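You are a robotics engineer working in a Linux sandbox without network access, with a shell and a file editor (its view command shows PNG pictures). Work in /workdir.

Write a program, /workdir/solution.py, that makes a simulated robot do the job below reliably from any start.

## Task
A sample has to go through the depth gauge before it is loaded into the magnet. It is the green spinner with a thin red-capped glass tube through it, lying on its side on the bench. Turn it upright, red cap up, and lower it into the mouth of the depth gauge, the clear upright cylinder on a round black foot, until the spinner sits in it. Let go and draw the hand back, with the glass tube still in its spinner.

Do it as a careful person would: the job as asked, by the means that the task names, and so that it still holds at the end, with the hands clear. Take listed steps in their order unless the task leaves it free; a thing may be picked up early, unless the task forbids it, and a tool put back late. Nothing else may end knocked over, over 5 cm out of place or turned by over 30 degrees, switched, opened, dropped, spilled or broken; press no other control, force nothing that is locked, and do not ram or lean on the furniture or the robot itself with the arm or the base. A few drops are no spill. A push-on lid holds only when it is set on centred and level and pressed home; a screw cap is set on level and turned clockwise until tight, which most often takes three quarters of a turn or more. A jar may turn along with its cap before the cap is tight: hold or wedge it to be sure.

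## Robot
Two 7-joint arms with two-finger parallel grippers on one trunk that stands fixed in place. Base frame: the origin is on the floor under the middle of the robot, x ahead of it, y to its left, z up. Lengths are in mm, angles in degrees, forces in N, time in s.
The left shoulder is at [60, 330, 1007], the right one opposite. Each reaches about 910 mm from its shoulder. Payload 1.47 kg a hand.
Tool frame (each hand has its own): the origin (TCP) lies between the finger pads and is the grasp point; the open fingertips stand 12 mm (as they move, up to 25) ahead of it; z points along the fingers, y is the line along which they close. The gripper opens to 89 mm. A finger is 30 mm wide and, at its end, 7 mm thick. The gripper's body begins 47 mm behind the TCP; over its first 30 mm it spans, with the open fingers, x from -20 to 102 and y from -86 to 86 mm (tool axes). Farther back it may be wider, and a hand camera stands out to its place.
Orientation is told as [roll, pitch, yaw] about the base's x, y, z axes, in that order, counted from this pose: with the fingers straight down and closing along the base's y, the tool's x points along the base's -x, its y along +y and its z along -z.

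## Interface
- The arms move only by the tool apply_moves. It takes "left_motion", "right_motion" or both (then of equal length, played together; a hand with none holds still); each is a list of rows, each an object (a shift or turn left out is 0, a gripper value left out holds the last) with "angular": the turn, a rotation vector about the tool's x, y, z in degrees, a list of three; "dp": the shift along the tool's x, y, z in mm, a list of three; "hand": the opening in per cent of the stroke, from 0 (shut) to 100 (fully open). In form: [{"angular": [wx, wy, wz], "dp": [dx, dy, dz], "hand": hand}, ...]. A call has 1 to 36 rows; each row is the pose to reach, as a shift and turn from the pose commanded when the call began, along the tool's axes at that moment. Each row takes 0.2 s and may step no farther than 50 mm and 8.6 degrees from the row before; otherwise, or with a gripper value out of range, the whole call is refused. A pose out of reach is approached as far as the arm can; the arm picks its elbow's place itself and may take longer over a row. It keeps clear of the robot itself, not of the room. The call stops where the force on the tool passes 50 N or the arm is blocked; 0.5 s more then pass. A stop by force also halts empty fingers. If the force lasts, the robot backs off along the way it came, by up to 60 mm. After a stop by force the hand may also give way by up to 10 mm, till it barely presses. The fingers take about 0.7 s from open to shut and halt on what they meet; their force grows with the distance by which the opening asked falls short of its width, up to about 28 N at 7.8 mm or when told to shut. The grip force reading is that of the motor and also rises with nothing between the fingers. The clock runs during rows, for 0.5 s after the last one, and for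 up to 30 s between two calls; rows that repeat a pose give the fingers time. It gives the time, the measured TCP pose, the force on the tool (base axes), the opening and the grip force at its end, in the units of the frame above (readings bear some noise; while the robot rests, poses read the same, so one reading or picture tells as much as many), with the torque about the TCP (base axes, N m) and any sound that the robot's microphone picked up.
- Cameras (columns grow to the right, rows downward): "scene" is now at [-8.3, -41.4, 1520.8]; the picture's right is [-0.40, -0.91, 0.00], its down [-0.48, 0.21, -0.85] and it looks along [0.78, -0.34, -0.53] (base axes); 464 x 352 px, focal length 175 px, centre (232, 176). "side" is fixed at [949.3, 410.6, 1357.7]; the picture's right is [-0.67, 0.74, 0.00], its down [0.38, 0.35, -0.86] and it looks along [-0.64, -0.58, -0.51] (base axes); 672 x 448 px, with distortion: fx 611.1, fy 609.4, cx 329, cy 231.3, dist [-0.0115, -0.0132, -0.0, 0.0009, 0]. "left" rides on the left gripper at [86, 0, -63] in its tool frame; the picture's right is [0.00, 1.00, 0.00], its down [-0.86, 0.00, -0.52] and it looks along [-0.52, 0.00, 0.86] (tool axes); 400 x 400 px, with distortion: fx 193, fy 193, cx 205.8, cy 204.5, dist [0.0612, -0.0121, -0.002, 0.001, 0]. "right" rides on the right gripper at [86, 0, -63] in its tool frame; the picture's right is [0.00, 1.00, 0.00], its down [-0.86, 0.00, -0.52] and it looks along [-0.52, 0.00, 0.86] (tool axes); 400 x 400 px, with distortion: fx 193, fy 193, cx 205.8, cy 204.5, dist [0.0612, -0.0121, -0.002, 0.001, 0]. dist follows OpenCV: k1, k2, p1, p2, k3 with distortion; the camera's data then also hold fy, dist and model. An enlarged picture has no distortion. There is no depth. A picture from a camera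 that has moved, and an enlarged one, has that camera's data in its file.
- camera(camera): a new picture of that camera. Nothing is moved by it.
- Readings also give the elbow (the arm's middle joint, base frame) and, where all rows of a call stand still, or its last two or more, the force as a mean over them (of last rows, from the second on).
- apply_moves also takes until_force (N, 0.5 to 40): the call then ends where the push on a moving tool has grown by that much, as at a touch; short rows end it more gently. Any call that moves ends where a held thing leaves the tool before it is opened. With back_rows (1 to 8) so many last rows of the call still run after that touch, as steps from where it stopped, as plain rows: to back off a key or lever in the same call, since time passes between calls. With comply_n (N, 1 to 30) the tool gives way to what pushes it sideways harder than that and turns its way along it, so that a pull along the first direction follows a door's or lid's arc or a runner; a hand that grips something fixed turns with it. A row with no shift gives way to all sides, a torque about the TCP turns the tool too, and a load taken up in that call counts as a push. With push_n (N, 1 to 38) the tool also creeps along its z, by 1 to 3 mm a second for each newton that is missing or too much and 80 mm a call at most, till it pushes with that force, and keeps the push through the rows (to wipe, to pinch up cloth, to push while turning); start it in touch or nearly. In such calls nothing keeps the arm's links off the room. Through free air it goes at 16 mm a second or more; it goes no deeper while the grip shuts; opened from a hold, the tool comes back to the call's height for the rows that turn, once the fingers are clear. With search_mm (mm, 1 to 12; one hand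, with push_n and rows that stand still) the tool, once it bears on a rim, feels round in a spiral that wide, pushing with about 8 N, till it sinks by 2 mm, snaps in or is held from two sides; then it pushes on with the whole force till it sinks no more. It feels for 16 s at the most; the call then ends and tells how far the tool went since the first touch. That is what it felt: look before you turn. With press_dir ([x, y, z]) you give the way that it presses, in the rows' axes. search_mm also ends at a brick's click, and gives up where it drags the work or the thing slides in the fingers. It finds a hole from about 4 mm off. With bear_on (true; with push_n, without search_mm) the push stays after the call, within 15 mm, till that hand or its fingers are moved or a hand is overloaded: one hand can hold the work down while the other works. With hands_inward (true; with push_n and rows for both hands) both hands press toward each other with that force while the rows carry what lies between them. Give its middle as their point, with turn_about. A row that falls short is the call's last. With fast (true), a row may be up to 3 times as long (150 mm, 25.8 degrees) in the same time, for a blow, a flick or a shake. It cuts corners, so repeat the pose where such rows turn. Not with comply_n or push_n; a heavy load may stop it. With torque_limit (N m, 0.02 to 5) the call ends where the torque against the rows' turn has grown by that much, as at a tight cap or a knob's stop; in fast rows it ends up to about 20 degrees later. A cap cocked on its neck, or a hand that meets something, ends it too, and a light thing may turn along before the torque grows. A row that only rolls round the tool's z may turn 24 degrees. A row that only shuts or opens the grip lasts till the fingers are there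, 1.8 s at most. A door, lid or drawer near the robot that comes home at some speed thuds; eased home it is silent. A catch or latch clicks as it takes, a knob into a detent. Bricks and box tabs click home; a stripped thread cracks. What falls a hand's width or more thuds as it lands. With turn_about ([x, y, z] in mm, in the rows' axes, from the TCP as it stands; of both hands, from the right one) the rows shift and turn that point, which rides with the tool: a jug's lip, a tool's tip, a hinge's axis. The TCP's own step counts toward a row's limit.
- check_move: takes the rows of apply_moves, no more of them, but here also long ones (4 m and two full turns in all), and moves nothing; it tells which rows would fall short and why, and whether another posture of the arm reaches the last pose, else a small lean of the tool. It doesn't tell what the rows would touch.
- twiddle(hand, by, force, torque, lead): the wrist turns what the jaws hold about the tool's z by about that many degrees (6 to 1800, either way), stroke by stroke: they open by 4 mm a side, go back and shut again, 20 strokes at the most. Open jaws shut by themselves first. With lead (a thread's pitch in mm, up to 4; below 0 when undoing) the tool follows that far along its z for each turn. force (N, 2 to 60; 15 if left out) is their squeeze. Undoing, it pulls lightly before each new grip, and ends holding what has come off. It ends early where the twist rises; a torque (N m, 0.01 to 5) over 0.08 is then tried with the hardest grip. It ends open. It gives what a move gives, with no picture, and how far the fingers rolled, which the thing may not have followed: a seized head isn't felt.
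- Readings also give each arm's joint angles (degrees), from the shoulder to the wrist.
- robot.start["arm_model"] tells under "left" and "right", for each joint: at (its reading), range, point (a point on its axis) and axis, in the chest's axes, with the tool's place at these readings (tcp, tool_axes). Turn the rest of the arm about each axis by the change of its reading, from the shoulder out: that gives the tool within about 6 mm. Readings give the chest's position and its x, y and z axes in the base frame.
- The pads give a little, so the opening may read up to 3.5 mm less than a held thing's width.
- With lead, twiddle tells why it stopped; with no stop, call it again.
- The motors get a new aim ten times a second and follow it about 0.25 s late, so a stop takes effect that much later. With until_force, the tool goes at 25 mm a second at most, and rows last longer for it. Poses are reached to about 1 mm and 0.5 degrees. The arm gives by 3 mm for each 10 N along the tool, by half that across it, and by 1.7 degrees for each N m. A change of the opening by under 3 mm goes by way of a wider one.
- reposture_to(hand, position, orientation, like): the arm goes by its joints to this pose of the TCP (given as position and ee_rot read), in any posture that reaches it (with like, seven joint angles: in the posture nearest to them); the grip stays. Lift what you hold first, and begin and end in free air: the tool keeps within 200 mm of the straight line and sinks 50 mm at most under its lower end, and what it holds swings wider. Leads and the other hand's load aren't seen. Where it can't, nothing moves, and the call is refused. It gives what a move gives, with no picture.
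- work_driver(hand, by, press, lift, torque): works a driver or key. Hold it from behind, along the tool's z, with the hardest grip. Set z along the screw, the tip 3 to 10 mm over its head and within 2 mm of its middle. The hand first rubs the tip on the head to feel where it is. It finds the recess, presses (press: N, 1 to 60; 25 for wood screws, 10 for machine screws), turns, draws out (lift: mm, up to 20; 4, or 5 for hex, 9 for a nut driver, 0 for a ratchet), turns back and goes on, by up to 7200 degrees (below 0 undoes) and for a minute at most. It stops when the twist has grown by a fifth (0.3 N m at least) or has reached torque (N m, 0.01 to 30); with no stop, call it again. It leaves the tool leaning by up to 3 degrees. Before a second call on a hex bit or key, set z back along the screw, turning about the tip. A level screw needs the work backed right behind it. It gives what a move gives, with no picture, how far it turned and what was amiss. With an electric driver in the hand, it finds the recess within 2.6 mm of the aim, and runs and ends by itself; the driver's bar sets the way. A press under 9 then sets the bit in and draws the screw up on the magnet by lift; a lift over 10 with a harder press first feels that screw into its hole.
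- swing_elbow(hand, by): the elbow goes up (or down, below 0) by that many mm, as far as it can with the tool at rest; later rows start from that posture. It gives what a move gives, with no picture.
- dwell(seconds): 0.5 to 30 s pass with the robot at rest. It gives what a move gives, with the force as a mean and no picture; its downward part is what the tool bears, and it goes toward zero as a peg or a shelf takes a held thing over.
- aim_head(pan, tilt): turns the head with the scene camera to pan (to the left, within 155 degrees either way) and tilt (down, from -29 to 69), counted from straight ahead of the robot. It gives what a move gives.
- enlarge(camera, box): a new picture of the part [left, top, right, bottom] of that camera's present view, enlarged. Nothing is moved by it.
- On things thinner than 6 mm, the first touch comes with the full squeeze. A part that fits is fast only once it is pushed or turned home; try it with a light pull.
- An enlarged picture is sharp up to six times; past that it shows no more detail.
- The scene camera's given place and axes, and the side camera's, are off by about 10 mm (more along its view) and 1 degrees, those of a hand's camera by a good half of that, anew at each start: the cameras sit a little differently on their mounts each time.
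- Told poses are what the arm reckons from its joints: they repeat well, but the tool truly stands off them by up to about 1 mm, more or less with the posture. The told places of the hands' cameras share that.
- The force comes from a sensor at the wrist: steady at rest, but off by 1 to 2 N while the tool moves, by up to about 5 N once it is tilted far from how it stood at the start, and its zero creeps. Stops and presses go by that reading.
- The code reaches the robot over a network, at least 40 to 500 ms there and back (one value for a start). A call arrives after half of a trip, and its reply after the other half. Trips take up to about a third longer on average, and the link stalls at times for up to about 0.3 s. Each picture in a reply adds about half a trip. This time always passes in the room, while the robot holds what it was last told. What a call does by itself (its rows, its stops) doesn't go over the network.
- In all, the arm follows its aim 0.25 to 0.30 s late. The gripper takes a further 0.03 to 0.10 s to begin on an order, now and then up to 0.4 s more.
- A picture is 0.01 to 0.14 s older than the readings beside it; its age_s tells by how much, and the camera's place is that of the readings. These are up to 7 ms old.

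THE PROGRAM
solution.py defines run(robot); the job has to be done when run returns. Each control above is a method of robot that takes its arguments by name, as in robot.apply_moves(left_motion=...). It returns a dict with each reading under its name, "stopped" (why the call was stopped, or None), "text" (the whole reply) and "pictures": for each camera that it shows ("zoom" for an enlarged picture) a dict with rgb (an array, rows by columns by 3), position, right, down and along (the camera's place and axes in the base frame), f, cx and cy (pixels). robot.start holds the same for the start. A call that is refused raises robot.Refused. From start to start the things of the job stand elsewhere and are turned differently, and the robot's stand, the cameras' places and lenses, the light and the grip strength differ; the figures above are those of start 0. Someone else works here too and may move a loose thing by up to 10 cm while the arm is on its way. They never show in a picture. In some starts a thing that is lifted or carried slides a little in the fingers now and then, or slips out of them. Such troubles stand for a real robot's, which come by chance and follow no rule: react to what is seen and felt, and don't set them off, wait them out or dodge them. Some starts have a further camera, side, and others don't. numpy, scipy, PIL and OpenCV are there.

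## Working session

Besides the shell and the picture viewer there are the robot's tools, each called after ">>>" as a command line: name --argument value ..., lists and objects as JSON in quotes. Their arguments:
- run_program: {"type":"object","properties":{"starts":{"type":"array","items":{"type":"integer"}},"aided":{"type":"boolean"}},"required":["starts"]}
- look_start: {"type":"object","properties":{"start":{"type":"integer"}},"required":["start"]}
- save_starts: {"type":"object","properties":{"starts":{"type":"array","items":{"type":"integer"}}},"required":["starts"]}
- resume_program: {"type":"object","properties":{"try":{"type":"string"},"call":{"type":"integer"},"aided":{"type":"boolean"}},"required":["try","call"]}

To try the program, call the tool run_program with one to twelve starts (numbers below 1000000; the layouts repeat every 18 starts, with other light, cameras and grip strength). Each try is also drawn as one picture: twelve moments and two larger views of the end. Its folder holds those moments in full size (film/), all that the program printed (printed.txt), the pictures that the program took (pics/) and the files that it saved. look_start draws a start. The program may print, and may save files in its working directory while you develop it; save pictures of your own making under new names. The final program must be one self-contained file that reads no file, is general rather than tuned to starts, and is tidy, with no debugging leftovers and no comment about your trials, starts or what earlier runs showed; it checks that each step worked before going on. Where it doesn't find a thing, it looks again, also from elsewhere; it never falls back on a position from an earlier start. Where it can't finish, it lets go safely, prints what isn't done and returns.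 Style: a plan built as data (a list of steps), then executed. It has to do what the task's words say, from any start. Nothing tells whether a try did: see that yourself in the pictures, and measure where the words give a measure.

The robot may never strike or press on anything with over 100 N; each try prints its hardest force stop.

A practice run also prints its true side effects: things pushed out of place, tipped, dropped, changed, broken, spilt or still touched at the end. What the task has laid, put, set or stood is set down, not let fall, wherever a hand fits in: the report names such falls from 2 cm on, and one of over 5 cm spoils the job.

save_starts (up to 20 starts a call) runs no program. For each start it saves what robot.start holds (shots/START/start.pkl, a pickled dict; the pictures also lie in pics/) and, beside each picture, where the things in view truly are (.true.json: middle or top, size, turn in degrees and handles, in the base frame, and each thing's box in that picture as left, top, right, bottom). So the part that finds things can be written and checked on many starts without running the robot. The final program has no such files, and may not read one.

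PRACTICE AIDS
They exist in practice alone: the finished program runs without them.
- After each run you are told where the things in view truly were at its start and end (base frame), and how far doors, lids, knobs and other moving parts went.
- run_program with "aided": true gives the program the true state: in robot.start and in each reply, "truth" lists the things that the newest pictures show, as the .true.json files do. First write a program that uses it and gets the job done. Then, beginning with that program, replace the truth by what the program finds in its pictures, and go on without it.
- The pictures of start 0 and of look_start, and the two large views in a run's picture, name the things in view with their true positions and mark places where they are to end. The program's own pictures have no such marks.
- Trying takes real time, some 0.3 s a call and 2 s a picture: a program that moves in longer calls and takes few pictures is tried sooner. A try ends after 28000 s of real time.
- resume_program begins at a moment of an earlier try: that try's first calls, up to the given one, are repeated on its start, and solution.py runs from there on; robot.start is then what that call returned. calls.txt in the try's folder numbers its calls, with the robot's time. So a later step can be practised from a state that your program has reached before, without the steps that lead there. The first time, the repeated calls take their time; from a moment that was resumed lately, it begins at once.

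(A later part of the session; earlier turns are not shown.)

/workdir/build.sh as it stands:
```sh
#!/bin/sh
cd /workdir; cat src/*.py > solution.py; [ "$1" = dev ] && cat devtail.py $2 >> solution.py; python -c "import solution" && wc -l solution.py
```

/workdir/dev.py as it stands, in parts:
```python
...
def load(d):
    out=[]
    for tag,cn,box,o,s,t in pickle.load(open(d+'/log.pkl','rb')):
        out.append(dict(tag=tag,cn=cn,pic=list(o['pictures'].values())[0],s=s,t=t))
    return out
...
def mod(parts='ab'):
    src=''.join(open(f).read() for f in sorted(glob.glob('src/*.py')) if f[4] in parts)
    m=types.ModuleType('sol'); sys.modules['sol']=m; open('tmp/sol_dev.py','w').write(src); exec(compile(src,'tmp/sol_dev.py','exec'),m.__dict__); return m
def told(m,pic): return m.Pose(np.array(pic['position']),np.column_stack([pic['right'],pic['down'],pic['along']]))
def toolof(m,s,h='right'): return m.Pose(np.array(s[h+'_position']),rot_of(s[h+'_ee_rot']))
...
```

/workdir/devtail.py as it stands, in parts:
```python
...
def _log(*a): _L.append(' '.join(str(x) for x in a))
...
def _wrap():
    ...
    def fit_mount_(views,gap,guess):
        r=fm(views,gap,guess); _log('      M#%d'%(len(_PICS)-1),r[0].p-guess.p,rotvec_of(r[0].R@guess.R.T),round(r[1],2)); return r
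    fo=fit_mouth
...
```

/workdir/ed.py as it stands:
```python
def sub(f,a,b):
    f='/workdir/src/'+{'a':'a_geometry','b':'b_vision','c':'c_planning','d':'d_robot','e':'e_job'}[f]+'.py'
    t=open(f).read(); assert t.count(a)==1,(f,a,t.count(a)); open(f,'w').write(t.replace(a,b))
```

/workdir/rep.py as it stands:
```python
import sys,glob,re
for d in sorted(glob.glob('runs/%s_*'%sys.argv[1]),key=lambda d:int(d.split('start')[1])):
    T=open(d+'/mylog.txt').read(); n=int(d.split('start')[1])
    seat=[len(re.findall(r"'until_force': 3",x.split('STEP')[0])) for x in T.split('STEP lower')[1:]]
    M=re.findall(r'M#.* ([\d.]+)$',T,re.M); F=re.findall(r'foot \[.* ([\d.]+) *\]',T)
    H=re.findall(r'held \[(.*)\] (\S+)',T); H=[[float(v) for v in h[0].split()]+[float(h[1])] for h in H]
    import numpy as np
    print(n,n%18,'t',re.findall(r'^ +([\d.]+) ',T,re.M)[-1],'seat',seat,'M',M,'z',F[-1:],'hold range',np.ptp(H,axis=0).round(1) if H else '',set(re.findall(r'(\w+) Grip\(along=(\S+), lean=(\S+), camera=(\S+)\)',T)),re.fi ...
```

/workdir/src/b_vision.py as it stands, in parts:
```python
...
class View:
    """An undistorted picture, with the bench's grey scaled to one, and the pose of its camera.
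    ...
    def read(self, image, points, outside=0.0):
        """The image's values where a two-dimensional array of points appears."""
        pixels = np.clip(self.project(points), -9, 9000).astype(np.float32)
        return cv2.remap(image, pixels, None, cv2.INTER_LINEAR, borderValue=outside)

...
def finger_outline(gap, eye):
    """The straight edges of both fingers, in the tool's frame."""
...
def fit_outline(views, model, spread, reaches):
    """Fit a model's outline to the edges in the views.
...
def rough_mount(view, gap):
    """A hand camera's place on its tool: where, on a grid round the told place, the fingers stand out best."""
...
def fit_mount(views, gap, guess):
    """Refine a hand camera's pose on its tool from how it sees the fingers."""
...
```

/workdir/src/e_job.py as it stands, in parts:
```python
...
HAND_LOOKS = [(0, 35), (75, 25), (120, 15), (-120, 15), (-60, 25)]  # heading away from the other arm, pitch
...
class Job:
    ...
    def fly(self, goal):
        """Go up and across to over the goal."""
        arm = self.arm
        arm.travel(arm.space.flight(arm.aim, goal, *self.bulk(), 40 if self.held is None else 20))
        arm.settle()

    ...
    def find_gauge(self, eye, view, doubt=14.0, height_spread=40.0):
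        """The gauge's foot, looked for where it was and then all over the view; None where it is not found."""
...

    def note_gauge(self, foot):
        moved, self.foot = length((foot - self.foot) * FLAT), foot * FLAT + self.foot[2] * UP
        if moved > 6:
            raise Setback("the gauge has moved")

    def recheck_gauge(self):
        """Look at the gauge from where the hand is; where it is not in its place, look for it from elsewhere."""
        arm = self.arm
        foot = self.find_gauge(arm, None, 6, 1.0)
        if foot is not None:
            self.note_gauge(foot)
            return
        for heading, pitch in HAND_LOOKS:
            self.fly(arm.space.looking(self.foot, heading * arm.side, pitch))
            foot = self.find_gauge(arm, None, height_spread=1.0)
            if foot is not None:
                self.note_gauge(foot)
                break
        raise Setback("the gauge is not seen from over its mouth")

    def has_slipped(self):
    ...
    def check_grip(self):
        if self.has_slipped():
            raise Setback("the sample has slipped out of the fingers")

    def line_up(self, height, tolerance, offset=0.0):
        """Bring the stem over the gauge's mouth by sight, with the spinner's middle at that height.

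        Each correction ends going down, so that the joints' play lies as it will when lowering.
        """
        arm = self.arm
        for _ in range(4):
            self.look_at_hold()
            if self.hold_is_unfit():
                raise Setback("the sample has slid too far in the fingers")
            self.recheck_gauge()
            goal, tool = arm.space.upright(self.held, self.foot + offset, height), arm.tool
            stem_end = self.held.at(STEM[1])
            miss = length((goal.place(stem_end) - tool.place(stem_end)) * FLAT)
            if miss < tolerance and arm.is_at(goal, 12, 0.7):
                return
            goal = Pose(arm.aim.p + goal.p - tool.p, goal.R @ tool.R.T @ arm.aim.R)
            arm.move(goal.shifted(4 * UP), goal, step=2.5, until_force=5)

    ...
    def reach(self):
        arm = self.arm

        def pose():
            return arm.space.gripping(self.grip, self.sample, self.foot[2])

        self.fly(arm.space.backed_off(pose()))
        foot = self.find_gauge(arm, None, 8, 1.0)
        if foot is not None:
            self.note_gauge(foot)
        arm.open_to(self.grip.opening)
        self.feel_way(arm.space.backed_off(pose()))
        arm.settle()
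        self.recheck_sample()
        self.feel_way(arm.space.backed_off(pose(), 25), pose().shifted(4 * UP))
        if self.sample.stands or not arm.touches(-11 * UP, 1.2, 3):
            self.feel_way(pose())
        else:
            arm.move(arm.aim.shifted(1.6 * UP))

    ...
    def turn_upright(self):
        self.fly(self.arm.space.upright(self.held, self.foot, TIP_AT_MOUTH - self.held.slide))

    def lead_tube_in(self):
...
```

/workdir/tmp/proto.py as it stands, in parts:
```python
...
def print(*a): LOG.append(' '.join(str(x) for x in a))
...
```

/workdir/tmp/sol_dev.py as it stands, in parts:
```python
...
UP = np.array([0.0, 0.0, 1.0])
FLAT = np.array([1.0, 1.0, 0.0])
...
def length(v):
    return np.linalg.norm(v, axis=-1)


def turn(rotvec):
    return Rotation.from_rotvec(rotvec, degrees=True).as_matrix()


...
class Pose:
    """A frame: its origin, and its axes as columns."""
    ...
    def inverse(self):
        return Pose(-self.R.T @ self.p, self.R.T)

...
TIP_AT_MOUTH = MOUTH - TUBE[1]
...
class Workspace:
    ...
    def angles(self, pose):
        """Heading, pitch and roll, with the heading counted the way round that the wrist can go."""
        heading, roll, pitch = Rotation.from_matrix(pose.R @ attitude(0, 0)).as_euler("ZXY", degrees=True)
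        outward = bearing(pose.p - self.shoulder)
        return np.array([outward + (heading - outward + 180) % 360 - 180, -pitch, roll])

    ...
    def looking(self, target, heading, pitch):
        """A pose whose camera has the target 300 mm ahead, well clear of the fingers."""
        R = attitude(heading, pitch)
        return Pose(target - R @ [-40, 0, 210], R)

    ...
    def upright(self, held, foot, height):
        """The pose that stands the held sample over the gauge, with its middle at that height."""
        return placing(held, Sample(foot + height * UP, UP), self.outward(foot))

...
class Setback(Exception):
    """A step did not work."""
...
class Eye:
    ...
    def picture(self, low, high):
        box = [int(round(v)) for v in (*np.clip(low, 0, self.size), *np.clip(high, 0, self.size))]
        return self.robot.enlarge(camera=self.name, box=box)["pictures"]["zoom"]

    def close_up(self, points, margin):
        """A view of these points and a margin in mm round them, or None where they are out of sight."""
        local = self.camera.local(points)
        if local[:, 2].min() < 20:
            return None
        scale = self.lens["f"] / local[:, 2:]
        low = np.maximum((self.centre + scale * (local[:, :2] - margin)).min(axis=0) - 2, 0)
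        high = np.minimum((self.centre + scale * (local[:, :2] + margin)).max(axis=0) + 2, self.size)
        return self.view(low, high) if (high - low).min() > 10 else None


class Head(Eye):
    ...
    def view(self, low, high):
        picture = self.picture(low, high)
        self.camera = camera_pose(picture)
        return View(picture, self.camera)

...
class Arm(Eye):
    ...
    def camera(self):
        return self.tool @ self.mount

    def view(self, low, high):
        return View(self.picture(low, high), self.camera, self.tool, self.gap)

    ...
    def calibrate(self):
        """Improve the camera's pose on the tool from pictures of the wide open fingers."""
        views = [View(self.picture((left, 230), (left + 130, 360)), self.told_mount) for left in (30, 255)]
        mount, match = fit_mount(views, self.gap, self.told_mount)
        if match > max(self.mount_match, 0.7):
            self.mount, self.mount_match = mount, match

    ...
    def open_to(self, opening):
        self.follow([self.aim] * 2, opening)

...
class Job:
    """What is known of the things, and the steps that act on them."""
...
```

```bash
cd /workdir && python - <<'E'
from ed import sub
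sub('d','''    def close_up(self, points, margin):
        """A view of these points and a margin in mm round them, or None where they are out of sight."""
        local = self.camera.local(points)
        if local[:, 2].min() < 20:
            return None
        scale = self.lens["f"] / local[:, 2:]
        low = np.maximum((self.centre + scale * (local[:, :2] - margin)).min(axis=0) - 2, 0)
        high = np.minimum((self.centre + scale * (local[:, :2] + margin)).max(axis=0) + 2, self.size)
        return self.view(low, high) if (high - low).min() > 10 else None
''','''    def box(self, local, margin):
        """The corners of the picture's part that holds these points of the camera's frame and a margin in mm."""
        scale = self.lens["f"] / local[:, 2:]
        return (np.maximum((self.centre + scale * (local[:, :2] - margin)).min(axis=0) - 2, 0),
                np.minimum((self.centre + scale * (local[:, :2] + margin)).max(axis=0) + 2, self.size))

    def close_up(self, points, margin):
        """A view of these points, or None where they are out of sight."""
        local = self.camera.local(points)
        if local[:, 2].min() < 20:
            return None
        low, high = self.box(local, margin)
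        return self.view(low, high) if (high - low).min() > 10 else None
''')
sub('d','''        views = [View(self.picture((left, 230), (left + 130, 360)), self.told_mount) for left in (30, 255)]
        mount, match = fit_mount(views, self.gap, self.told_mount)
''','''        guess = rough_mount(View(self.picture((0, 0), self.size), self.told_mount), self.gap)
        fingers = np.split(np.concatenate([edge[1] for edge in finger_outline(self.gap, guess.p)]), 2)
        views = [View(self.picture(*self.box(guess.local(finger), 7)), guess) for finger in fingers]
        mount, match = fit_mount(views, self.gap, guess)
''')
sub('e','''    def note_gauge(self, foot):
        moved, self.foot = length((foot - self.foot) * FLAT), foot * FLAT + self.foot[2] * UP
        if moved > 6:
            raise Setback("the gauge has moved")

    def recheck_gauge(self):
        """Look at the gauge from where the hand is; where it is not in its place, look for it from elsewhere."""
        arm = self.arm
        foot = self.find_gauge(arm, None, 6, 1.0)
        if foot is not None:
            self.note_gauge(foot)
            return
        for heading, pitch in HAND_LOOKS:
            self.fly(arm.space.looking(self.foot, heading * arm.side, pitch))
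            foot = self.find_gauge(arm, None, height_spread=1.0)
            if foot is not None:
                self.note_gauge(foot)
                break
        raise Setback("the gauge is not seen from over its mouth")
''','''    def sees_gauge(self, doubt):
        """Measure the gauge's place anew from where the hand is; tells whether it is in sight."""
        foot = self.find_gauge(self.arm, None, doubt, 1.0)
        if foot is not None:
            moved, self.foot = length((foot - self.foot) * FLAT), foot * FLAT + self.foot[2] * UP
            if moved > 6:
                raise Setback("the gauge has moved")
        return foot is not None

    def look_round_for_gauge(self):
        for heading, pitch in HAND_LOOKS:
            self.fly(self.arm.space.looking(self.foot, heading * self.arm.side, pitch))
            if self.sees_gauge(14):
                return
        raise Setback("the gauge is not to be seen")
''')
sub('e','''            self.recheck_gauge()
''','''            self.sees_gauge(6)
''')
sub('e','''        foot = self.find_gauge(arm, None, 8, 1.0)
        if foot is not None:
            self.note_gauge(foot)
        arm.open_to(self.grip.opening)
''','''        self.sees_gauge(8)
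        arm.open_to(self.grip.opening)
''')
sub('e','''        foot = self.find_gauge(arm, None, 8, 1.0)
        self.foot = self.foot if foot is None else foot * FLAT + self.foot[2] * UP
''','''        self.sees_gauge(8)
''')
sub('e','''        self.fly(self.arm.space.upright(self.held, self.foot, TIP_AT_MOUTH - self.held.slide))
''','''        def go_over():
            self.fly(self.arm.space.upright(self.held, self.foot, TIP_AT_MOUTH - self.held.slide))
            self.check_grip()

        go_over()
        if not self.sees_gauge(6):
            self.look_round_for_gauge()
            go_over()
''')
import re
s=open('src/e_job.py').read().replace('sees_gauge','recheck_gauge'); open('src/e_job.py','w').write(s)
s=open('devtail.py').read().replace("_log('      M#%d'%(len(_PICS)-1),r[0].p-guess.p,","_log('      M#%d'%(len(_PICS)-1),r[0].p-[86,0,-63],"); open('devtail.py','w').write(s)
E
grep -n "recheck_gauge\|note_gauge" src/e_job.py
cat > scan.py <<'E'
import glob,pickle,json,numpy as np,cv2,os
from dev import mod,toolof,told
m=mod('abcde'); C=pickle.load(open('tmp/scan.pkl','rb')) if os.path.exists('tmp/scan.pkl') else {}
for d in glob.glob('shots/*'):
    n=int(d[6:])
    if n in C: continue
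    s=pickle.load(open(d+'/start.pkl','rb')); C[n]={}
    for c in('right','left'):
        p=dict(s['pictures'][c]); K=np.array([[p['f'],0,p['cx']-.5],[0,p['f'],p['cy']-.5],[0,0,1]])
        raw=p['rgb']; p['rgb']=cv2.undistort(raw,K,np.array(p.get('dist',[0.0612,-0.0121,-0.002,0.001,0]),float))
        t=toolof(m,s,c).inverse()@told(m,p); g=s[c+'_finger_gap']; v=m.View(p,t); r=m.rough_mount(v,g)
        mount=lambda x: m.Pose(r.p+x[:3],m.turn(x[3:])@r.R)
        x,ma=m.fit_outline([v],lambda x,v:(mount(x),m.finger_outline(g,mount(x).p)),[20]*3+[.5]*3,[6,4,3,3])
        gr=cv2.cvtColor(raw,cv2.COLOR_RGB2GRAY).astype(np.float32)
        C[n][c]=(t.local(mount(x).p),ma.get('dark',0),t.p,p['f'],np.percentile(gr,90),np.median(np.abs(gr-cv2.medianBlur(gr,3))+0*gr),np.percentile(raw.reshape(-1,3),90,axis=0))
pickle.dump(C,open('tmp/scan.pkl','wb'))
for c in ('right','left'):
    ok=[n for n in C if C[n][c][1]>0.55 and (c=='right' or n%18==11)]; print(c,len(ok),len(C))
    for k in range(3):
        o=sorted(ok,key=lambda n:C[n][c][0][k]); print(' ',[(n,n%18,*C[n][c][0].round().astype(int).tolist()) for n in o[:3]+o[-3:]])
E
python scan.py
```

```text
143:    def recheck_gauge(self, doubt):
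155:            if self.recheck_gauge(14):
179:            self.recheck_gauge(6)
313:        self.recheck_gauge(8)
363:        if not self.recheck_gauge(6):
393:        self.recheck_gauge(8)
right 40 40
  [(105, 15, -8, 1, 9), (18, 0, -6, -4, -1), (118, 10, -6, -5, 3), (12, 12, 6, 2, 3), (15, 15, 6, -3, -9), (103, 13, 7, -2, -9)]
  [(112, 4, -3, -8, -8), (13, 13, 3, -5, 4), (118, 10, -6, -5, 3), (117, 9, 5, 6, -1), (102, 12, -3, 7, -2), (115, 7, -5, 8, 0)]
  [(119, 11, 2, -1, -20), (8, 8, -1, -3, -19), (113, 5, 1, 1, -12), (106, 16, 2, 0, 7), (105, 15, -8, 1, 9), (10, 10, -6, -3, 12)]
left 3 40
  [(119, 11, -4, 0, -4), (11, 11, -2, 2, -8), (101, 11, 2, -1, -4), (119, 11, -4, 0, -4), (11, 11, -2, 2, -8), (101, 11, 2, -1, -4)]
  [(101, 11, 2, -1, -4), (119, 11, -4, 0, -4), (11, 11, -2, 2, -8), (101, 11, 2, -1, -4), (119, 11, -4, 0, -4), (11, 11, -2, 2, -8)]
  [(11, 11, -2, 2, -8), (101, 11, 2, -1, -4), (119, 11, -4, 0, -4), (11, 11, -2, 2, -8), (101, 11, 2, -1, -4), (119, 11, -4, 0, -4)]
```

>>> save_starts --starts '[126,128,131,136,137,139,140,144,146,149,154,155,157,158,162,164,167,172,173,175]'

```text
shots/126: start.pkl, pics/000_scene.true.json, pics/000_right.true.json, pics/000_left.true.json, pics/000_side.true.json
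shots/128: start.pkl, pics/000_scene.true.json, pics/000_right.true.json, pics/000_left.true.json, pics/000_side.true.json
shots/131: start.pkl, pics/000_scene.true.json, pics/000_right.true.json, pics/000_left.true.json, pics/000_side.true.json
shots/136: start.pkl, pics/000_scene.true.json, pics/000_right.true.json, pics/000_left.true.json, pics/000_side.true.json
shots/137: start.pkl, pics/000_scene.true.json, pics/000_right.true.json, pics/000_left.true.json, pics/000_side.true.json
shots/139: start.pkl, pics/000_scene.true.json, pics/000_right.true.json, pics/000_left.true.json, pics/000_side.true.json
shots/140: start.pkl, pics/000_scene.true.json, pics/000_right.true.json, pics/000_left.true.json, pics/000_side.true.json
shots/144: start.pkl, pics/000_scene.true.json, pics/000_right.true.json, pics/000_left.true.json, pics/000_side.true.json
shots/146: start.pkl, pics/000_scene.true.json, pics/000_right.true.json, pics/000_left.true.json, pics/000_side.true.json
shots/149: start.pkl, pics/000_scene.true.json, pics/000_right.true.json, pics/000_left.true.json, pics/000_side.true.json
shots/154: start.pkl, pics/000_scene.true.json, pics/000_right.true.json, pics/000_left.true.json, pics/000_side.true.json
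shots/155: start.pkl, pics/000_scene.true.json, pics/000_right.true.json, pics/000_left.true.json, pics/000_side.true.json
shots/157: start.pkl, pics/000_scene.true.json, pics/000_right.true.json, pics/000_left.true.json, pics/000_side.true.json
shots/158: start.pkl, pics/000_scene.true.json, pics/000_right.true.json, pics/000_left.true.json, pics/000_side.true.json
shots/162: start.pkl, pics/000_scene.true.json, pics/000_right.true.json, pics/000_left.true.json, pics/000_side.true.json
shots/164: start.pkl, pics/000_scene.true.json, pics/000_right.true.json, pics/000_left.true.json, pics/000_side.true.json
shots/167: start.pkl, pics/000_scene.true.json, pics/000_right.true.json, pics/000_left.true.json, pics/000_side.true.json
shots/172: start.pkl, pics/000_scene.true.json, pics/000_right.true.json, pics/000_left.true.json, pics/000_side.true.json
shots/173: start.pkl, pics/000_scene.true.json, pics/000_right.true.json, pics/000_left.true.json, pics/000_side.true.json
shots/175: start.pkl, pics/000_scene.true.json, pics/000_right.true.json, pics/000_left.true.json, pics/000_side.true.json
```

>>> save_starts --starts '[176,180,182,185,190,191,193,194,198,200,203,208,209,211,212,216,218,221,226,227]'

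```text
shots/176: start.pkl, pics/000_scene.true.json, pics/000_right.true.json, pics/000_left.true.json, pics/000_side.true.json
shots/180: start.pkl, pics/000_scene.true.json, pics/000_right.true.json, pics/000_left.true.json, pics/000_side.true.json
shots/182: start.pkl, pics/000_scene.true.json, pics/000_right.true.json, pics/000_left.true.json, pics/000_side.true.json
shots/185: start.pkl, pics/000_scene.true.json, pics/000_right.true.json, pics/000_left.true.json, pics/000_side.true.json
shots/190: start.pkl, pics/000_scene.true.json, pics/000_right.true.json, pics/000_left.true.json, pics/000_side.true.json
shots/191: start.pkl, pics/000_scene.true.json, pics/000_right.true.json, pics/000_left.true.json, pics/000_side.true.json
shots/193: start.pkl, pics/000_scene.true.json, pics/000_right.true.json, pics/000_left.true.json, pics/000_side.true.json
shots/194: start.pkl, pics/000_scene.true.json, pics/000_right.true.json, pics/000_left.true.json, pics/000_side.true.json
shots/198: start.pkl, pics/000_scene.true.json, pics/000_right.true.json, pics/000_left.true.json, pics/000_side.true.json
shots/200: start.pkl, pics/000_scene.true.json, pics/000_right.true.json, pics/000_left.true.json, pics/000_side.true.json
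shots/203: start.pkl, pics/000_scene.true.json, pics/000_right.true.json, pics/000_left.true.json, pics/000_side.true.json
shots/208: start.pkl, pics/000_scene.true.json, pics/000_right.true.json, pics/000_left.true.json, pics/000_side.true.json
shots/209: start.pkl, pics/000_scene.true.json, pics/000_right.true.json, pics/000_left.true.json, pics/000_side.true.json
shots/211: start.pkl, pics/000_scene.true.json, pics/000_right.true.json, pics/000_left.true.json, pics/000_side.true.json
shots/212: start.pkl, pics/000_scene.true.json, pics/000_right.true.json, pics/000_left.true.json, pics/000_side.true.json
shots/216: start.pkl, pics/000_scene.true.json, pics/000_right.true.json, pics/000_left.true.json, pics/000_side.true.json
shots/218: start.pkl, pics/000_scene.true.json, pics/000_right.true.json, pics/000_left.true.json, pics/000_side.true.json
shots/221: start.pkl, pics/000_scene.true.json, pics/000_right.true.json, pics/000_left.true.json, pics/000_side.true.json
shots/226: start.pkl, pics/000_scene.true.json, pics/000_right.true.json, pics/000_left.true.json, pics/000_side.true.json
shots/227: start.pkl, pics/000_scene.true.json, pics/000_right.true.json, pics/000_left.true.json, pics/000_side.true.json
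```

>>> save_starts --starts '[229,230,234,236,239,244,245,247,248,252,254,257,262,263,265,266,270,272,275,280]'

```text
shots/229: start.pkl, pics/000_scene.true.json, pics/000_right.true.json, pics/000_left.true.json, pics/000_side.true.json
shots/230: start.pkl, pics/000_scene.true.json, pics/000_right.true.json, pics/000_left.true.json, pics/000_side.true.json
shots/234: start.pkl, pics/000_scene.true.json, pics/000_right.true.json, pics/000_left.true.json, pics/000_side.true.json
shots/236: start.pkl, pics/000_scene.true.json, pics/000_right.true.json, pics/000_left.true.json, pics/000_side.true.json
shots/239: start.pkl, pics/000_scene.true.json, pics/000_right.true.json, pics/000_left.true.json, pics/000_side.true.json
shots/244: start.pkl, pics/000_scene.true.json, pics/000_right.true.json, pics/000_left.true.json, pics/000_side.true.json
shots/245: start.pkl, pics/000_scene.true.json, pics/000_right.true.json, pics/000_left.true.json, pics/000_side.true.json
shots/247: start.pkl, pics/000_scene.true.json, pics/000_right.true.json, pics/000_left.true.json, pics/000_side.true.json
shots/248: start.pkl, pics/000_scene.true.json, pics/000_right.true.json, pics/000_left.true.json, pics/000_side.true.json
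shots/252: start.pkl, pics/000_scene.true.json, pics/000_right.true.json, pics/000_left.true.json, pics/000_side.true.json
shots/254: start.pkl, pics/000_scene.true.json, pics/000_right.true.json, pics/000_left.true.json, pics/000_side.true.json
shots/257: start.pkl, pics/000_scene.true.json, pics/000_right.true.json, pics/000_left.true.json, pics/000_side.true.json
shots/262: start.pkl, pics/000_scene.true.json, pics/000_right.true.json, pics/000_left.true.json, pics/000_side.true.json
shots/263: start.pkl, pics/000_scene.true.json, pics/000_right.true.json, pics/000_left.true.json, pics/000_side.true.json
shots/265: start.pkl, pics/000_scene.true.json, pics/000_right.true.json, pics/000_left.true.json, pics/000_side.true.json
shots/266: start.pkl, pics/000_scene.true.json, pics/000_right.true.json, pics/000_left.true.json, pics/000_side.true.json
shots/270: start.pkl, pics/000_scene.true.json, pics/000_right.true.json, pics/000_left.true.json, pics/000_side.true.json
shots/272: start.pkl, pics/000_scene.true.json, pics/000_right.true.json, pics/000_left.true.json, pics/000_side.true.json
shots/275: start.pkl, pics/000_scene.true.json, pics/000_right.true.json, pics/000_left.true.json, pics/000_side.true.json
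shots/280: start.pkl, pics/000_scene.true.json, pics/000_right.true.json, pics/000_left.true.json, pics/000_side.true.json
```

>>> save_starts --starts '[281,283,284,288,290,293,298,299,301,302,306,308,311,316,317,319,320,324,326,329]'

```text
shots/281: start.pkl, pics/000_scene.true.json, pics/000_right.true.json, pics/000_left.true.json, pics/000_side.true.json
shots/283: start.pkl, pics/000_scene.true.json, pics/000_right.true.json, pics/000_left.true.json, pics/000_side.true.json
shots/284: start.pkl, pics/000_scene.true.json, pics/000_right.true.json, pics/000_left.true.json, pics/000_side.true.json
shots/288: start.pkl, pics/000_scene.true.json, pics/000_right.true.json, pics/000_left.true.json, pics/000_side.true.json
shots/290: start.pkl, pics/000_scene.true.json, pics/000_right.true.json, pics/000_left.true.json, pics/000_side.true.json
shots/293: start.pkl, pics/000_scene.true.json, pics/000_right.true.json, pics/000_left.true.json, pics/000_side.true.json
shots/298: start.pkl, pics/000_scene.true.json, pics/000_right.true.json, pics/000_left.true.json, pics/000_side.true.json
shots/299: start.pkl, pics/000_scene.true.json, pics/000_right.true.json, pics/000_left.true.json, pics/000_side.true.json
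shots/301: start.pkl, pics/000_scene.true.json, pics/000_right.true.json, pics/000_left.true.json, pics/000_side.true.json
shots/302: start.pkl, pics/000_scene.true.json, pics/000_right.true.json, pics/000_left.true.json, pics/000_side.true.json
shots/306: start.pkl, pics/000_scene.true.json, pics/000_right.true.json, pics/000_left.true.json, pics/000_side.true.json
shots/308: start.pkl, pics/000_scene.true.json, pics/000_right.true.json, pics/000_left.true.json, pics/000_side.true.json
shots/311: start.pkl, pics/000_scene.true.json, pics/000_right.true.json, pics/000_left.true.json, pics/000_side.true.json
shots/316: start.pkl, pics/000_scene.true.json, pics/000_right.true.json, pics/000_left.true.json, pics/000_side.true.json
shots/317: start.pkl, pics/000_scene.true.json, pics/000_right.true.json, pics/000_left.true.json, pics/000_side.true.json
shots/319: start.pkl, pics/000_scene.true.json, pics/000_right.true.json, pics/000_left.true.json, pics/000_side.true.json
shots/320: start.pkl, pics/000_scene.true.json, pics/000_right.true.json, pics/000_left.true.json, pics/000_side.true.json
shots/324: start.pkl, pics/000_scene.true.json, pics/000_right.true.json, pics/000_left.true.json, pics/000_side.true.json
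shots/326: start.pkl, pics/000_scene.true.json, pics/000_right.true.json, pics/000_left.true.json, pics/000_side.true.json
shots/329: start.pkl, pics/000_scene.true.json, pics/000_right.true.json, pics/000_left.true.json, pics/000_side.true.json
```

```bash
cd /workdir && python scan.py; python - <<'E'
import pickle,numpy as np
C=pickle.load(open('/workdir/tmp/scan.pkl','rb'))
for name,f in dict(bright=lambda c:c[4],f=lambda c:c[3],rb=lambda c:c[6][0]/c[6][2],g=lambda c:2*c[6][1]/(c[6][0]+c[6][2])).items():
    o=sorted(C,key=lambda n:f(C[n]['right'])); print(name,[(n,round(float(f(C[n]['right'])),2)) for n in o[:3]+o[-3:]])
print(np.ptp([C[n]['right'][2] for n in C],axis=0))
E
./build.sh dev
```

```text
right 120 120
  [(284, 14, -11, 3, 0), (190, 10, -8, 0, 2), (105, 15, -8, 1, 9), (212, 14, 7, 5, 1), (290, 2, 7, -3, 16), (172, 10, 8, 3, -3)]
  [(112, 4, -3, -8, -8), (326, 2, -1, -6, 6), (193, 13, -2, -5, -2), (115, 7, -5, 8, 0), (320, 14, 5, 8, -2), (257, 5, 6, 10, 0)]
  [(119, 11, 2, -1, -20), (8, 8, -1, -3, -19), (176, 14, 4, 3, -19), (247, 13, 0, 3, 12), (10, 10, -6, -3, 12), (290, 2, 7, -3, 16)]
left 14 120
  [(317, 11, -6, 0, -21), (263, 11, -4, 1, 5), (119, 11, -4, 0, -4), (137, 11, 3, 4, 0), (281, 11, 3, 0, 10), (209, 11, 3, -3, -5)]
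  [(173, 11, -3, -5, -7), (209, 11, 3, -3, -5), (191, 11, 0, -2, -9), (137, 11, 3, 4, 0), (245, 11, -1, 6, 12), (227, 11, 0, 10, 0)]
  [(317, 11, -6, 0, -21), (191, 11, 0, -2, -9), (11, 11, -2, 2, -8), (281, 11, 3, 0, 10), (245, 11, -1, 6, 12), (155, 11, -1, 0, 12)]
bright [(146, 146.0), (10, 153.0), (326, 156.0), (320, 234.0), (193, 234.0), (158, 236.0)]
f [(3, 193.0), (108, 193.0), (102, 193.0), (247, 193.0), (191, 193.0), (140, 193.0)]
rb [(175, 0.86), (301, 0.88), (126, 0.89), (209, 1.22), (13, 1.22), (116, 1.3)]
g [(108, 1.0), (283, 1.01), (116, 1.01), (17, 1.08), (149, 1.08), (275, 1.09)]
[5.20702867 1.64885304 4.9       ]
1465 solution.py
```

>>> run_program --starts '[1008,65,119,176,284,290,257,112,317,227,116,146]'

```text
start 1008: the program ran to its end; ended at 91 s after 72 calls; force stops 0; side effects: none; picture: runs/027_start1008/film.png
truly, at the start (base frame, mm): loaded spinner middle [637.0, -36.0, 811.0], turned -1.0 degrees; depth gauge top [681.0, -10.0, 881.0], turned -90.0 degrees; tube cap middle [641.0, -107.0, 817.0], turned -1.0 degrees; bare spinner middle [636.0, 155.0, 843.0], turned -30.0 degrees; bare spinner middle [636.0, 200.0, 843.0], turned -49.0 degrees; mounted red-capped tube middle [636.0, -20.0, 810.0], turned -1.0 degrees; bare spinner middle [636.0, 245.0, 843.0], turned -71.0 degrees; tube cap middle [621.0, 416.0, 982.0], turned -90.0 degrees; spinner block middle [636.0, 200.0, 828.0], turned -90.0 degrees; depth gauge middle [681.0, -10.0, 865.0], turned -90.0 degrees; bare spinner middle [636.0, 290.0, 843.0], turned -90.0 degrees
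truly, at the end (base frame, mm): loaded spinner middle [681.0, -10.0, 918.0], turned 73.0 degrees; depth gauge top [681.0, -10.0, 881.0], turned -90.0 degrees; tube cap middle [621.0, 416.0, 982.0], turned -90.0 degrees; tube cap middle [621.0, 448.0, 982.0], turned -90.0 degrees; tube cap middle [621.0, 480.0, 982.0], turned -90.0 degrees; tube cap middle [621.0, 512.0, 982.0], turned -90.0 degrees; empty blue-capped tube middle [621.0, 416.0, 895.0], turned -90.0 degrees; tube cap middle [621.0, 544.0, 982.0], turned -90.0 degrees; empty white-capped tube middle [621.0, 448.0, 895.0], turned -90.0 degrees; filled yellow-capped tube middle [621.0, 480.0, 895.0], turned -90.0 degrees; tube cap middle [621.0, 576.0, 982.0], turned -90.0 degrees; filled green-capped tube middle [621.0, 512.0, 895.0], turned -90.0 degrees; bare spinner middle [636.0, 290.0, 843.0], turned -90.0 degrees; bare spinner middle [636.0, 245.0, 843.0], turned -71.0 degrees; filled blue-capped tube middle [621.0, 544.0, 895.0], turned -90.0 degrees; bare spinner middle [636.0, 200.0, 843.0], turned -49.0 degrees
Done: the spinner sits upright in the depth gauge with its tube, and the hands are clear.

start 65: the program ran to its end; ended at 170 s after 101 calls; force stops 0; side effects: none; picture: runs/027_start65/film.png
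truly, at the start (base frame, mm): loaded spinner middle [693.0, 15.0, 811.0], turned -11.0 degrees; depth gauge top [880.0, 86.0, 881.0], turned -90.0 degrees
truly, at the end (base frame, mm): loaded spinner middle [880.0, 86.0, 918.0], turned -3.0 degrees; depth gauge top [880.0, 86.0, 881.0], turned -90.0 degrees
Done: the spinner sits upright in the depth gauge with its tube, and the hands are clear.

start 119: the program ran to its end; ended at 144 s after 91 calls; force stops 0; side effects: none; picture: runs/027_start119/film.png
truly, at the start (base frame, mm): loaded spinner middle [693.0, 15.0, 811.0], turned -11.0 degrees; depth gauge top [880.0, 86.0, 881.0], turned -90.0 degrees
truly, at the end (base frame, mm): loaded spinner middle [880.0, 86.0, 918.0], turned -1.0 degrees; depth gauge top [880.0, 86.0, 881.0], turned -90.0 degrees
Done: the spinner sits upright in the depth gauge with its tube, and the hands are clear.

start 176: the program ran to its end; ended at 132 s after 89 calls; force stops 0; side effects: none; picture: runs/027_start176/film.png
truly, at the start (base frame, mm): loaded spinner middle [684.0, 14.0, 811.0], turned 0.0 degrees; depth gauge top [727.0, 40.0, 881.0], turned -90.0 degrees
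truly, at the end (base frame, mm): loaded spinner middle [728.0, 41.0, 918.0], turned 156.0 degrees; depth gauge top [727.0, 40.0, 881.0], turned -90.0 degrees; tube cap middle [702.0, 466.0, 982.0], turned -90.0 degrees; tube cap middle [702.0, 498.0, 982.0], turned -90.0 degrees; tube cap middle [702.0, 530.0, 982.0], turned -90.0 degrees; tube cap middle [702.0, 562.0, 982.0], turned -90.0 degrees; empty blue-capped tube middle [702.0, 466.0, 895.0], turned -90.0 degrees; empty white-capped tube middle [702.0, 498.0, 895.0], turned -90.0 degrees
Could not see how the sample sits in the fingers: the sample has slipped out of the fingers.
Done: the spinner sits upright in the depth gauge with its tube, and the hands are clear.

start 284: the program ran to its end; ended at 85 s after 58 calls; force stops 0; side effects: none; picture: runs/027_start284/film.png
truly, at the start (base frame, mm): loaded spinner middle [684.0, 14.0, 811.0], turned 0.0 degrees; depth gauge top [727.0, 40.0, 881.0], turned -90.0 degrees
truly, at the end (base frame, mm): loaded spinner middle [727.0, 40.0, 918.0], turned 87.0 degrees; depth gauge top [727.0, 40.0, 881.0], turned -90.0 degrees; tube cap middle [702.0, 498.0, 982.0], turned -90.0 degrees; tube cap middle [702.0, 530.0, 982.0], turned -90.0 degrees; tube cap middle [702.0, 562.0, 982.0], turned -90.0 degrees; empty blue-capped tube middle [702.0, 466.0, 895.0], turned -90.0 degrees; empty white-capped tube middle [702.0, 498.0, 895.0], turned -90.0 degrees
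Done: the spinner sits upright in the depth gauge with its tube, and the hands are clear.

start 290: the program ran to its end; ended at 89 s after 61 calls; force stops 0; side effects: none; picture: runs/027_start290/film.png
truly, at the start (base frame, mm): loaded spinner middle [693.0, 15.0, 811.0], turned -11.0 degrees; depth gauge top [880.0, -5.0, 881.0], turned -90.0 degrees
truly, at the end (base frame, mm): loaded spinner middle [881.0, -5.0, 918.0], turned 37.0 degrees; depth gauge top [880.0, -5.0, 881.0], turned -90.0 degrees
Done: the spinner sits upright in the depth gauge with its tube, and the hands are clear.

start 257: the program ran to its end; ended at 82 s after 55 calls; force stops 0; side effects: none; picture: runs/027_start257/film.png
truly, at the start (base frame, mm): loaded spinner middle [693.0, 65.0, 811.0], turned -11.0 degrees; depth gauge top [880.0, 48.0, 881.0], turned -90.0 degrees; mounted red-capped tube middle [691.0, 80.0, 810.0], turned -11.0 degrees
truly, at the end (base frame, mm): loaded spinner middle [881.0, 48.0, 918.0], turned 41.0 degrees; depth gauge top [880.0, 48.0, 881.0], turned -90.0 degrees
Done: the spinner sits upright in the depth gauge with its tube, and the hands are clear.

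start 112: the program ran to its end; ended at 103 s after 73 calls; force stops 0; side effects: none; picture: runs/027_start112/film.png
truly, at the start (base frame, mm): loaded spinner middle [693.0, 15.0, 811.0], turned -11.0 degrees; depth gauge top [828.0, 40.0, 881.0], turned -90.0 degrees
truly, at the end (base frame, mm): loaded spinner middle [829.0, 40.0, 918.0], turned 40.0 degrees; depth gauge top [828.0, 40.0, 881.0], turned -90.0 degrees
Done: the spinner sits upright in the depth gauge with its tube, and the hands are clear.

start 317: the program ran to its end; ended at 237 s after 146 calls; force stops 0; side effects: none; picture: runs/027_start317/film.png
truly, at the start (base frame, mm): loaded spinner middle [693.0, 15.0, 811.0], turned -11.0 degrees; depth gauge top [880.0, 86.0, 881.0], turned -90.0 degrees
truly, at the end (base frame, mm): loaded spinner middle [880.0, 85.0, 918.0], turned -33.0 degrees; depth gauge top [880.0, 86.0, 881.0], turned -90.0 degrees
Could not turn the sample upright over the gauge: the left hand was stopped (stopped in row 8 (left hand): the held thing left the tool; the commanded pose is now the measured one).
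Done: the spinner sits upright in the depth gauge with its tube, and the hands are clear.

start 227: the program ran to its end; ended at 156 s after 99 calls; force stops 0; side effects: none; picture: runs/027_start227/film.png
truly, at the start (base frame, mm): loaded spinner middle [693.0, 15.0, 811.0], turned -11.0 degrees; depth gauge top [880.0, 86.0, 881.0], turned -90.0 degrees
truly, at the end (base frame, mm): loaded spinner middle [880.0, 86.0, 918.0], turned -1.0 degrees; depth gauge top [880.0, 86.0, 881.0], turned -90.0 degrees
Done: the spinner sits upright in the depth gauge with its tube, and the hands are clear.

start 116: the program ran to its end; ended at 101 s after 61 calls; force stops 0; side effects: none; picture: runs/027_start116/film.png
truly, at the start (base frame, mm): loaded spinner middle [643.0, -35.0, 811.0], turned -11.0 degrees; depth gauge top [747.0, -10.0, 881.0], turned -90.0 degrees; tube cap middle [650.0, -106.0, 817.0], turned -10.0 degrees; mounted red-capped tube middle [641.0, -19.0, 810.0], turned -11.0 degrees; bare spinner middle [737.0, 155.0, 843.0], turned -30.0 degrees; bare spinner middle [737.0, 200.0, 843.0], turned -49.0 degrees
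truly, at the end (base frame, mm): loaded spinner middle [748.0, -9.0, 918.0], turned 39.0 degrees; depth gauge top [747.0, -10.0, 881.0], turned -90.0 degrees; tube cap middle [722.0, 416.0, 982.0], turned -90.0 degrees; tube cap middle [722.0, 448.0, 982.0], turned -90.0 degrees; tube cap middle [722.0, 480.0, 982.0], turned -90.0 degrees; tube cap middle [722.0, 512.0, 982.0], turned -90.0 degrees; empty blue-capped tube middle [722.0, 416.0, 895.0], turned -90.0 degrees; tube cap middle [722.0, 544.0, 982.0], turned -90.0 degrees; empty white-capped tube middle [722.0, 448.0, 895.0], turned -90.0 degrees
Done: the spinner sits upright in the depth gauge with its tube, and the hands are clear.

start 146: the program ran to its end; ended at 120 s after 68 calls; force stops 0; side effects: none; picture: runs/027_start146/film.png
truly, at the start (base frame, mm): loaded spinner middle [693.0, 15.0, 811.0], turned -11.0 degrees; depth gauge top [880.0, -5.0, 881.0], turned -90.0 degrees
truly, at the end (base frame, mm): loaded spinner middle [879.0, -5.0, 918.0], turned 36.0 degrees; depth gauge top [880.0, -5.0, 881.0], turned -90.0 degrees
Done: the spinner sits upright in the depth gauge with its tube, and the hands are clear.
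```

```bash
cd /workdir && python rep.py 022 | cut -c1-200; cat > margins.py <<'E'
import sys,glob,re
for d in sorted(glob.glob('runs/%s_*'%sys.argv[1]),key=lambda d:int(d.split('start')[1])):
    out=[]
    for b in open(d+'/mylog.txt').read().split('STEP ')[1:]:
        r=[]
        for l in b.split('\n'):
            if ' G#' in l: r.append('G%d'%(100*float(re.search(r'\] ([\d.]+) err',l)[1])))
            if ' S#' in l:
                v=[float(x) for x in re.findall(r"': ([\d.]+)",l)]; r.append('S%d%s'%(100*min(v+[1]),'' if len(v)==3 else '*'))
        if r: out.append(b[:4]+':'+','.join(r))
    print(d.split('start')[1],' '.join(out))
E
python margins.py 022
```

```text
(no output)
```

```bash
cd /workdir && python rep.py 027 | cut -c1-170; python margins.py 027
```

```text
65 11 t 170.3 seat [1] M ['0.98', '0.99'] z ['800.53'] hold range [1.5 0.3 0.5 0.4] set() [] 
112 4 t 103.1 seat [1] M ['0.99'] z ['799.83'] hold range [0.4 0.  1.1 3. ] set() [] 
116 8 t 101.0 seat [1] M ['0.99'] z ['799.96'] hold range [3.9 0.4 7.1 9. ] set() [] 
119 11 t 144.3 seat [1] M ['0.98', '0.99'] z ['800.17'] hold range [0.9 0.2 0.4 0.1] set() [] 
146 2 t 119.9 seat [1] M ['1.0'] z ['799.45'] hold range [2.1 0.1 0.3 0.8] set() [] 
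176 14 t 132.0 seat [1] M ['0.98'] z ['800.61'] hold range [0.2 0.2 0.2 0.1] set() [] 
227 11 t 155.6 seat [1] M ['0.98', '0.98'] z ['801.27'] hold range [1.  0.2 0.4 0.1] set() [] 
257 5 t 81.6 seat [1] M ['0.98'] z ['799.69'] hold range [0.1 0.1 0.1 0. ] set() [] 
284 14 t 85.2 seat [1] M ['0.98'] z ['799.53'] hold range [0.2 0.  0.2 0.2] set() [] 
290 2 t 88.9 seat [1] M ['1.0'] z ['800.63'] hold range [0.1 0.1 0.  0.1] set() [] 
317 11 t 237.3 seat [1] M ['0.99', '0.98'] z ['799.48'] hold range [0.7 0.1 1.1 0.8] set() ['thud'] 
1008 0 t 91.3 seat [1] M ['0.98'] z ['799.76'] hold range [0.1 0.1 0.2 0.2] set() [] 
65 find:G87,S94 meas:G87,G87,S5,S78,S81,G100,S87 reac:G90,S93 see :S75 meas:G90,S76,G90,S80 reac:G91,S98 see :S94 turn:G95 lead:S71,G95 lowe:S67,G81,S71,G81,S69,G80,S67 chec:G88,S62
112 find:G94,S96 meas:G87,G86,S87,S87,G87,S87 reac:G84,S100 see :S77 turn:G88 lead:S79,G92,S75,G84 lowe:S75,G81,S75,G82,S77,G75,S71,G77,S69 chec:G84,S75
116 find:G91,S96 meas:G85,G86,S83,S85,G85,S87 reac:G84,S95 see :S81 turn:G100 lead:S69*,S79*,G100,S75*,G77 lowe:S73*,G57,S73* chec:G86,S77
119 find:G88,S96 meas:G100,G89,S2,S81,S81,G100,S93 reac:G86,S98 see :S75 meas:G86,S78,G89,S80 reac:G85,S98 see :S90 turn:G91 lead:S75,G92 lowe:S73,G80,S65 chec:G85,S60
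146 find:G92,S96 meas:G84,G84,S83,S87,G99,S91 reac:G90,S96 see :S85 turn:G92 lead:S94,G91 lowe:S96,G74,S88,G72,S81,G74,S85,G76,S79 chec:G84,S83
176 find:G61,S89 meas:G80,G79,S87,S85,G79,S96 reac:G88,S93 meas:G88,S0,S96,S96,G86,S93 reac:G86,S98 see :S77 turn:G71 lead:S88,G71 lowe:S88,G55,S90,G56,S74 chec:G82,S77
227 find:G86,S96 meas:G84,G85,S9,S15,S11,S0,S0,S0,S46,G100,S93 reac:G84,S89 see :S81 meas:G92,S81,G89,S83 reac:G95,S87 see :S90 turn:G90 lead:S75,G90 lowe:S73,G83,S75,G82,S75 chec:G87,S67
257 find:G86,S96 meas:G88,S96,S95,G100,S94 reac:G86,S91 see :S81 turn:G82 lead:S88,G82 lowe:S83,G80,S88 chec:G81,S70
284 find:G68,S92 meas:G82,S81,G82,S93 reac:G88,S96 see :S77 turn:G84 lead:S81,G84 lowe:S81,G78,S83,G78,S76 chec:G82,S72
290 find:G92,S93 meas:G87,G85,S0,S85,S85,G100,S92 reac:G92,S96 see :S81 turn:G84 lead:S90,G87,S90,G83 lowe:S92,G68,S81 chec:G81,S76
317 find:G91,S96 meas:G86,G86,S80,S80,G100,S85 reac:G84,S91 see :S81 meas:G84,S78,G89,S78 reac:G84,S93 see :S98 meas:G42,G42,G43,G42,G43,G42,G25,G28,G28,G15,S83,S83,G89,S78,G0,G16,G15,G12,S80,G100,S87 reac:G94,S93 see :S98 turn:G74 lead:S71,G71,S75,G76 lowe:S73,G72,S65 chec:G86,S62
1008 find:G69,S91 meas:G80,G78,S0,S87,S87,G79,S96 reac:G84,S93 see :S83 turn:G71 lead:S92,G71,S94,G71 lowe:S92,G47,S92,G41,G44,G41,G17,G21,S56 chec:G85,S62
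```

```bash
cd /workdir && cat tmp/moved.py; cat > tmp/blind.py <<'E'


_rg=Job.recheck_gauge
def _blind(self,doubt):
    if self.held is not None and self.arm.space.angles(self.arm.tool)[1]>50: _log('TEST blind'); return False
    return _rg(self,doubt)
Job.recheck_gauge=_blind
E
./build.sh dev tmp/blind.py
```

```text
# a thing seems to have been moved: the belief is shifted before a step
_st=dict(todo=None)
def _mk(step):
    def act(job):
        if _st['todo'] is None and job.foot is not None:
            r=_st['rng']=np.random.default_rng(int(abs(job.foot[0]*1e4))%100000)
            _st['todo']=[(k,w) for k,w in [('measure','s'),('measure','g'),('reach','s'),('reach','g'),('turn the','g')] if r.random()<.8]
        for k,w in list(_st['todo'] or []):
            if step.name.startswith(k):
                r=_st['rng']; _st['todo'].remove((k,w))
                for _ in range(100):
                    d=r.uniform(10,100)*direction(r.uniform(0,360)); s=Sample(job.sample.middle+d,turn([0,0,r.uniform(-30,30)])@job.sample.axis)
                    if k=='turn the' and not job.arm.space.can_insert(job.held,job.foot+d): continue
                    if (k,w)==('reach','s') and not job.arm.space.reaches(job.arm.space.gripping(job.grip,s,job.foot[2])): continue
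                    if (k,w)==('reach','s') and job.grip_cost(job.arm,job.grip,s)>150: continue
                    break
                _log('TEST',k,w,d[:2])
                if w=='s': job.sample=s
                else: job.foot=job.foot+d
                if k=='reach': break
        step.action(job)
    return Step(step.name,act,step.retry,step.tries,step.only_if,step.then)
PLAN[:]=[_mk(s) for s in PLAN]
import builtins
builtins.print=lambda *a,**k:None
1472 solution.py
```

>>> run_program --starts '[2,4,6,11,290,257]' --aided true

```text
start 2: the program ran to its end; ended at 109 s after 61 calls; force stops 0; side effects: none; picture: runs/028_start2/film.png
truly, at the start (base frame, mm): loaded spinner middle [693.0, 15.0, 811.0], turned -11.0 degrees; depth gauge top [880.0, -5.0, 881.0], turned -90.0 degrees
truly, at the end (base frame, mm): loaded spinner middle [881.0, -5.0, 918.0], turned 36.0 degrees; depth gauge top [880.0, -5.0, 881.0], turned -90.0 degrees
Done: the spinner sits upright in the depth gauge with its tube, and the hands are clear.

start 4: the program ran to its end; ended at 109 s after 79 calls; force stops 0; side effects: none; picture: runs/028_start4/film.png
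truly, at the start (base frame, mm): loaded spinner middle [693.0, 15.0, 811.0], turned -11.0 degrees; depth gauge top [828.0, 40.0, 881.0], turned -90.0 degrees
truly, at the end (base frame, mm): loaded spinner middle [828.0, 40.0, 918.0], turned 39.0 degrees; depth gauge top [828.0, 40.0, 881.0], turned -90.0 degrees
Done: the spinner sits upright in the depth gauge with its tube, and the hands are clear.

start 6: the program ran to its end; ended at 90 s after 64 calls; force stops 0; side effects: none; picture: runs/028_start6/film.png
truly, at the start (base frame, mm): loaded spinner middle [693.0, 65.0, 811.0], turned -11.0 degrees; depth gauge top [812.0, 90.0, 881.0], turned -90.0 degrees
truly, at the end (base frame, mm): loaded spinner middle [812.0, 89.0, 918.0], turned 44.0 degrees; depth gauge top [812.0, 90.0, 881.0], turned -90.0 degrees
Done: the spinner sits upright in the depth gauge with its tube, and the hands are clear.

start 11: the program ran to its end; ended at 234 s after 129 calls; force stops 0; side effects: none; picture: runs/028_start11/film.png
truly, at the start (base frame, mm): loaded spinner middle [693.0, 15.0, 811.0], turned -11.0 degrees; depth gauge top [880.0, 86.0, 881.0], turned -90.0 degrees
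truly, at the end (base frame, mm): loaded spinner middle [880.0, 86.0, 918.0], turned 1.0 degrees; depth gauge top [880.0, 86.0, 881.0], turned -90.0 degrees
Could not turn the sample upright over the gauge: the left hand was stopped (stopped in row 10 (left hand): the held thing left the tool; the commanded pose is now the measured one).
Done: the spinner sits upright in the depth gauge with its tube, and the hands are clear.

start 290: the program ran to its end; ended at 93 s after 59 calls; force stops 0; side effects: none; picture: runs/028_start290/film.png
truly, at the start (base frame, mm): loaded spinner middle [693.0, 15.0, 811.0], turned -11.0 degrees; depth gauge top [880.0, -5.0, 881.0], turned -90.0 degrees
truly, at the end (base frame, mm): loaded spinner middle [881.0, -5.0, 918.0], turned 37.0 degrees; depth gauge top [880.0, -5.0, 881.0], turned -90.0 degrees
Done: the spinner sits upright in the depth gauge with its tube, and the hands are clear.

start 257: the program ran to its end; ended at 91 s after 60 calls; force stops 0; side effects: none; picture: runs/028_start257/film.png
truly, at the start (base frame, mm): loaded spinner middle [693.0, 65.0, 811.0], turned -11.0 degrees; depth gauge top [880.0, 48.0, 881.0], turned -90.0 degrees; mounted red-capped tube middle [691.0, 80.0, 810.0], turned -11.0 degrees
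truly, at the end (base frame, mm): loaded spinner middle [880.0, 48.0, 918.0], turned 39.0 degrees; depth gauge top [880.0, 48.0, 881.0], turned -90.0 degrees
Done: the spinner sits upright in the depth gauge with its tube, and the hands are clear.
```

```bash
cd /workdir && python rep.py 028 | cut -c1-170
```

```text
2 2 t 109.1 seat [1] M ['0.99'] z ['799.99'] hold range [0.2 0.  0.2 0.1] set() [] 
4 4 t 108.8 seat [1] M ['0.99'] z ['799.33'] hold range [1.7 0.1 3.4 4. ] set() [] 
6 6 t 90.3 seat [1] M ['1.0'] z ['800.32'] hold range [0.4 0.2 0.4 2.4] set() [] 
11 11 t 234.0 seat [1] M ['0.99', '0.98'] z ['799.14'] hold range [0.8 0.3 0.6 0.7] set() ['thud'] 
257 5 t 91.4 seat [1] M ['0.98'] z ['799.62'] hold range [0.1 0.  0.1 0. ] set() [] 
290 2 t 92.7 seat [1] M ['1.0'] z ['800.77'] hold range [0.1 0.1 0.1 0.1] set() [] 
```

```bash
cd /workdir && ./build.sh dev tmp/moved.py
```

```text
1491 solution.py
```

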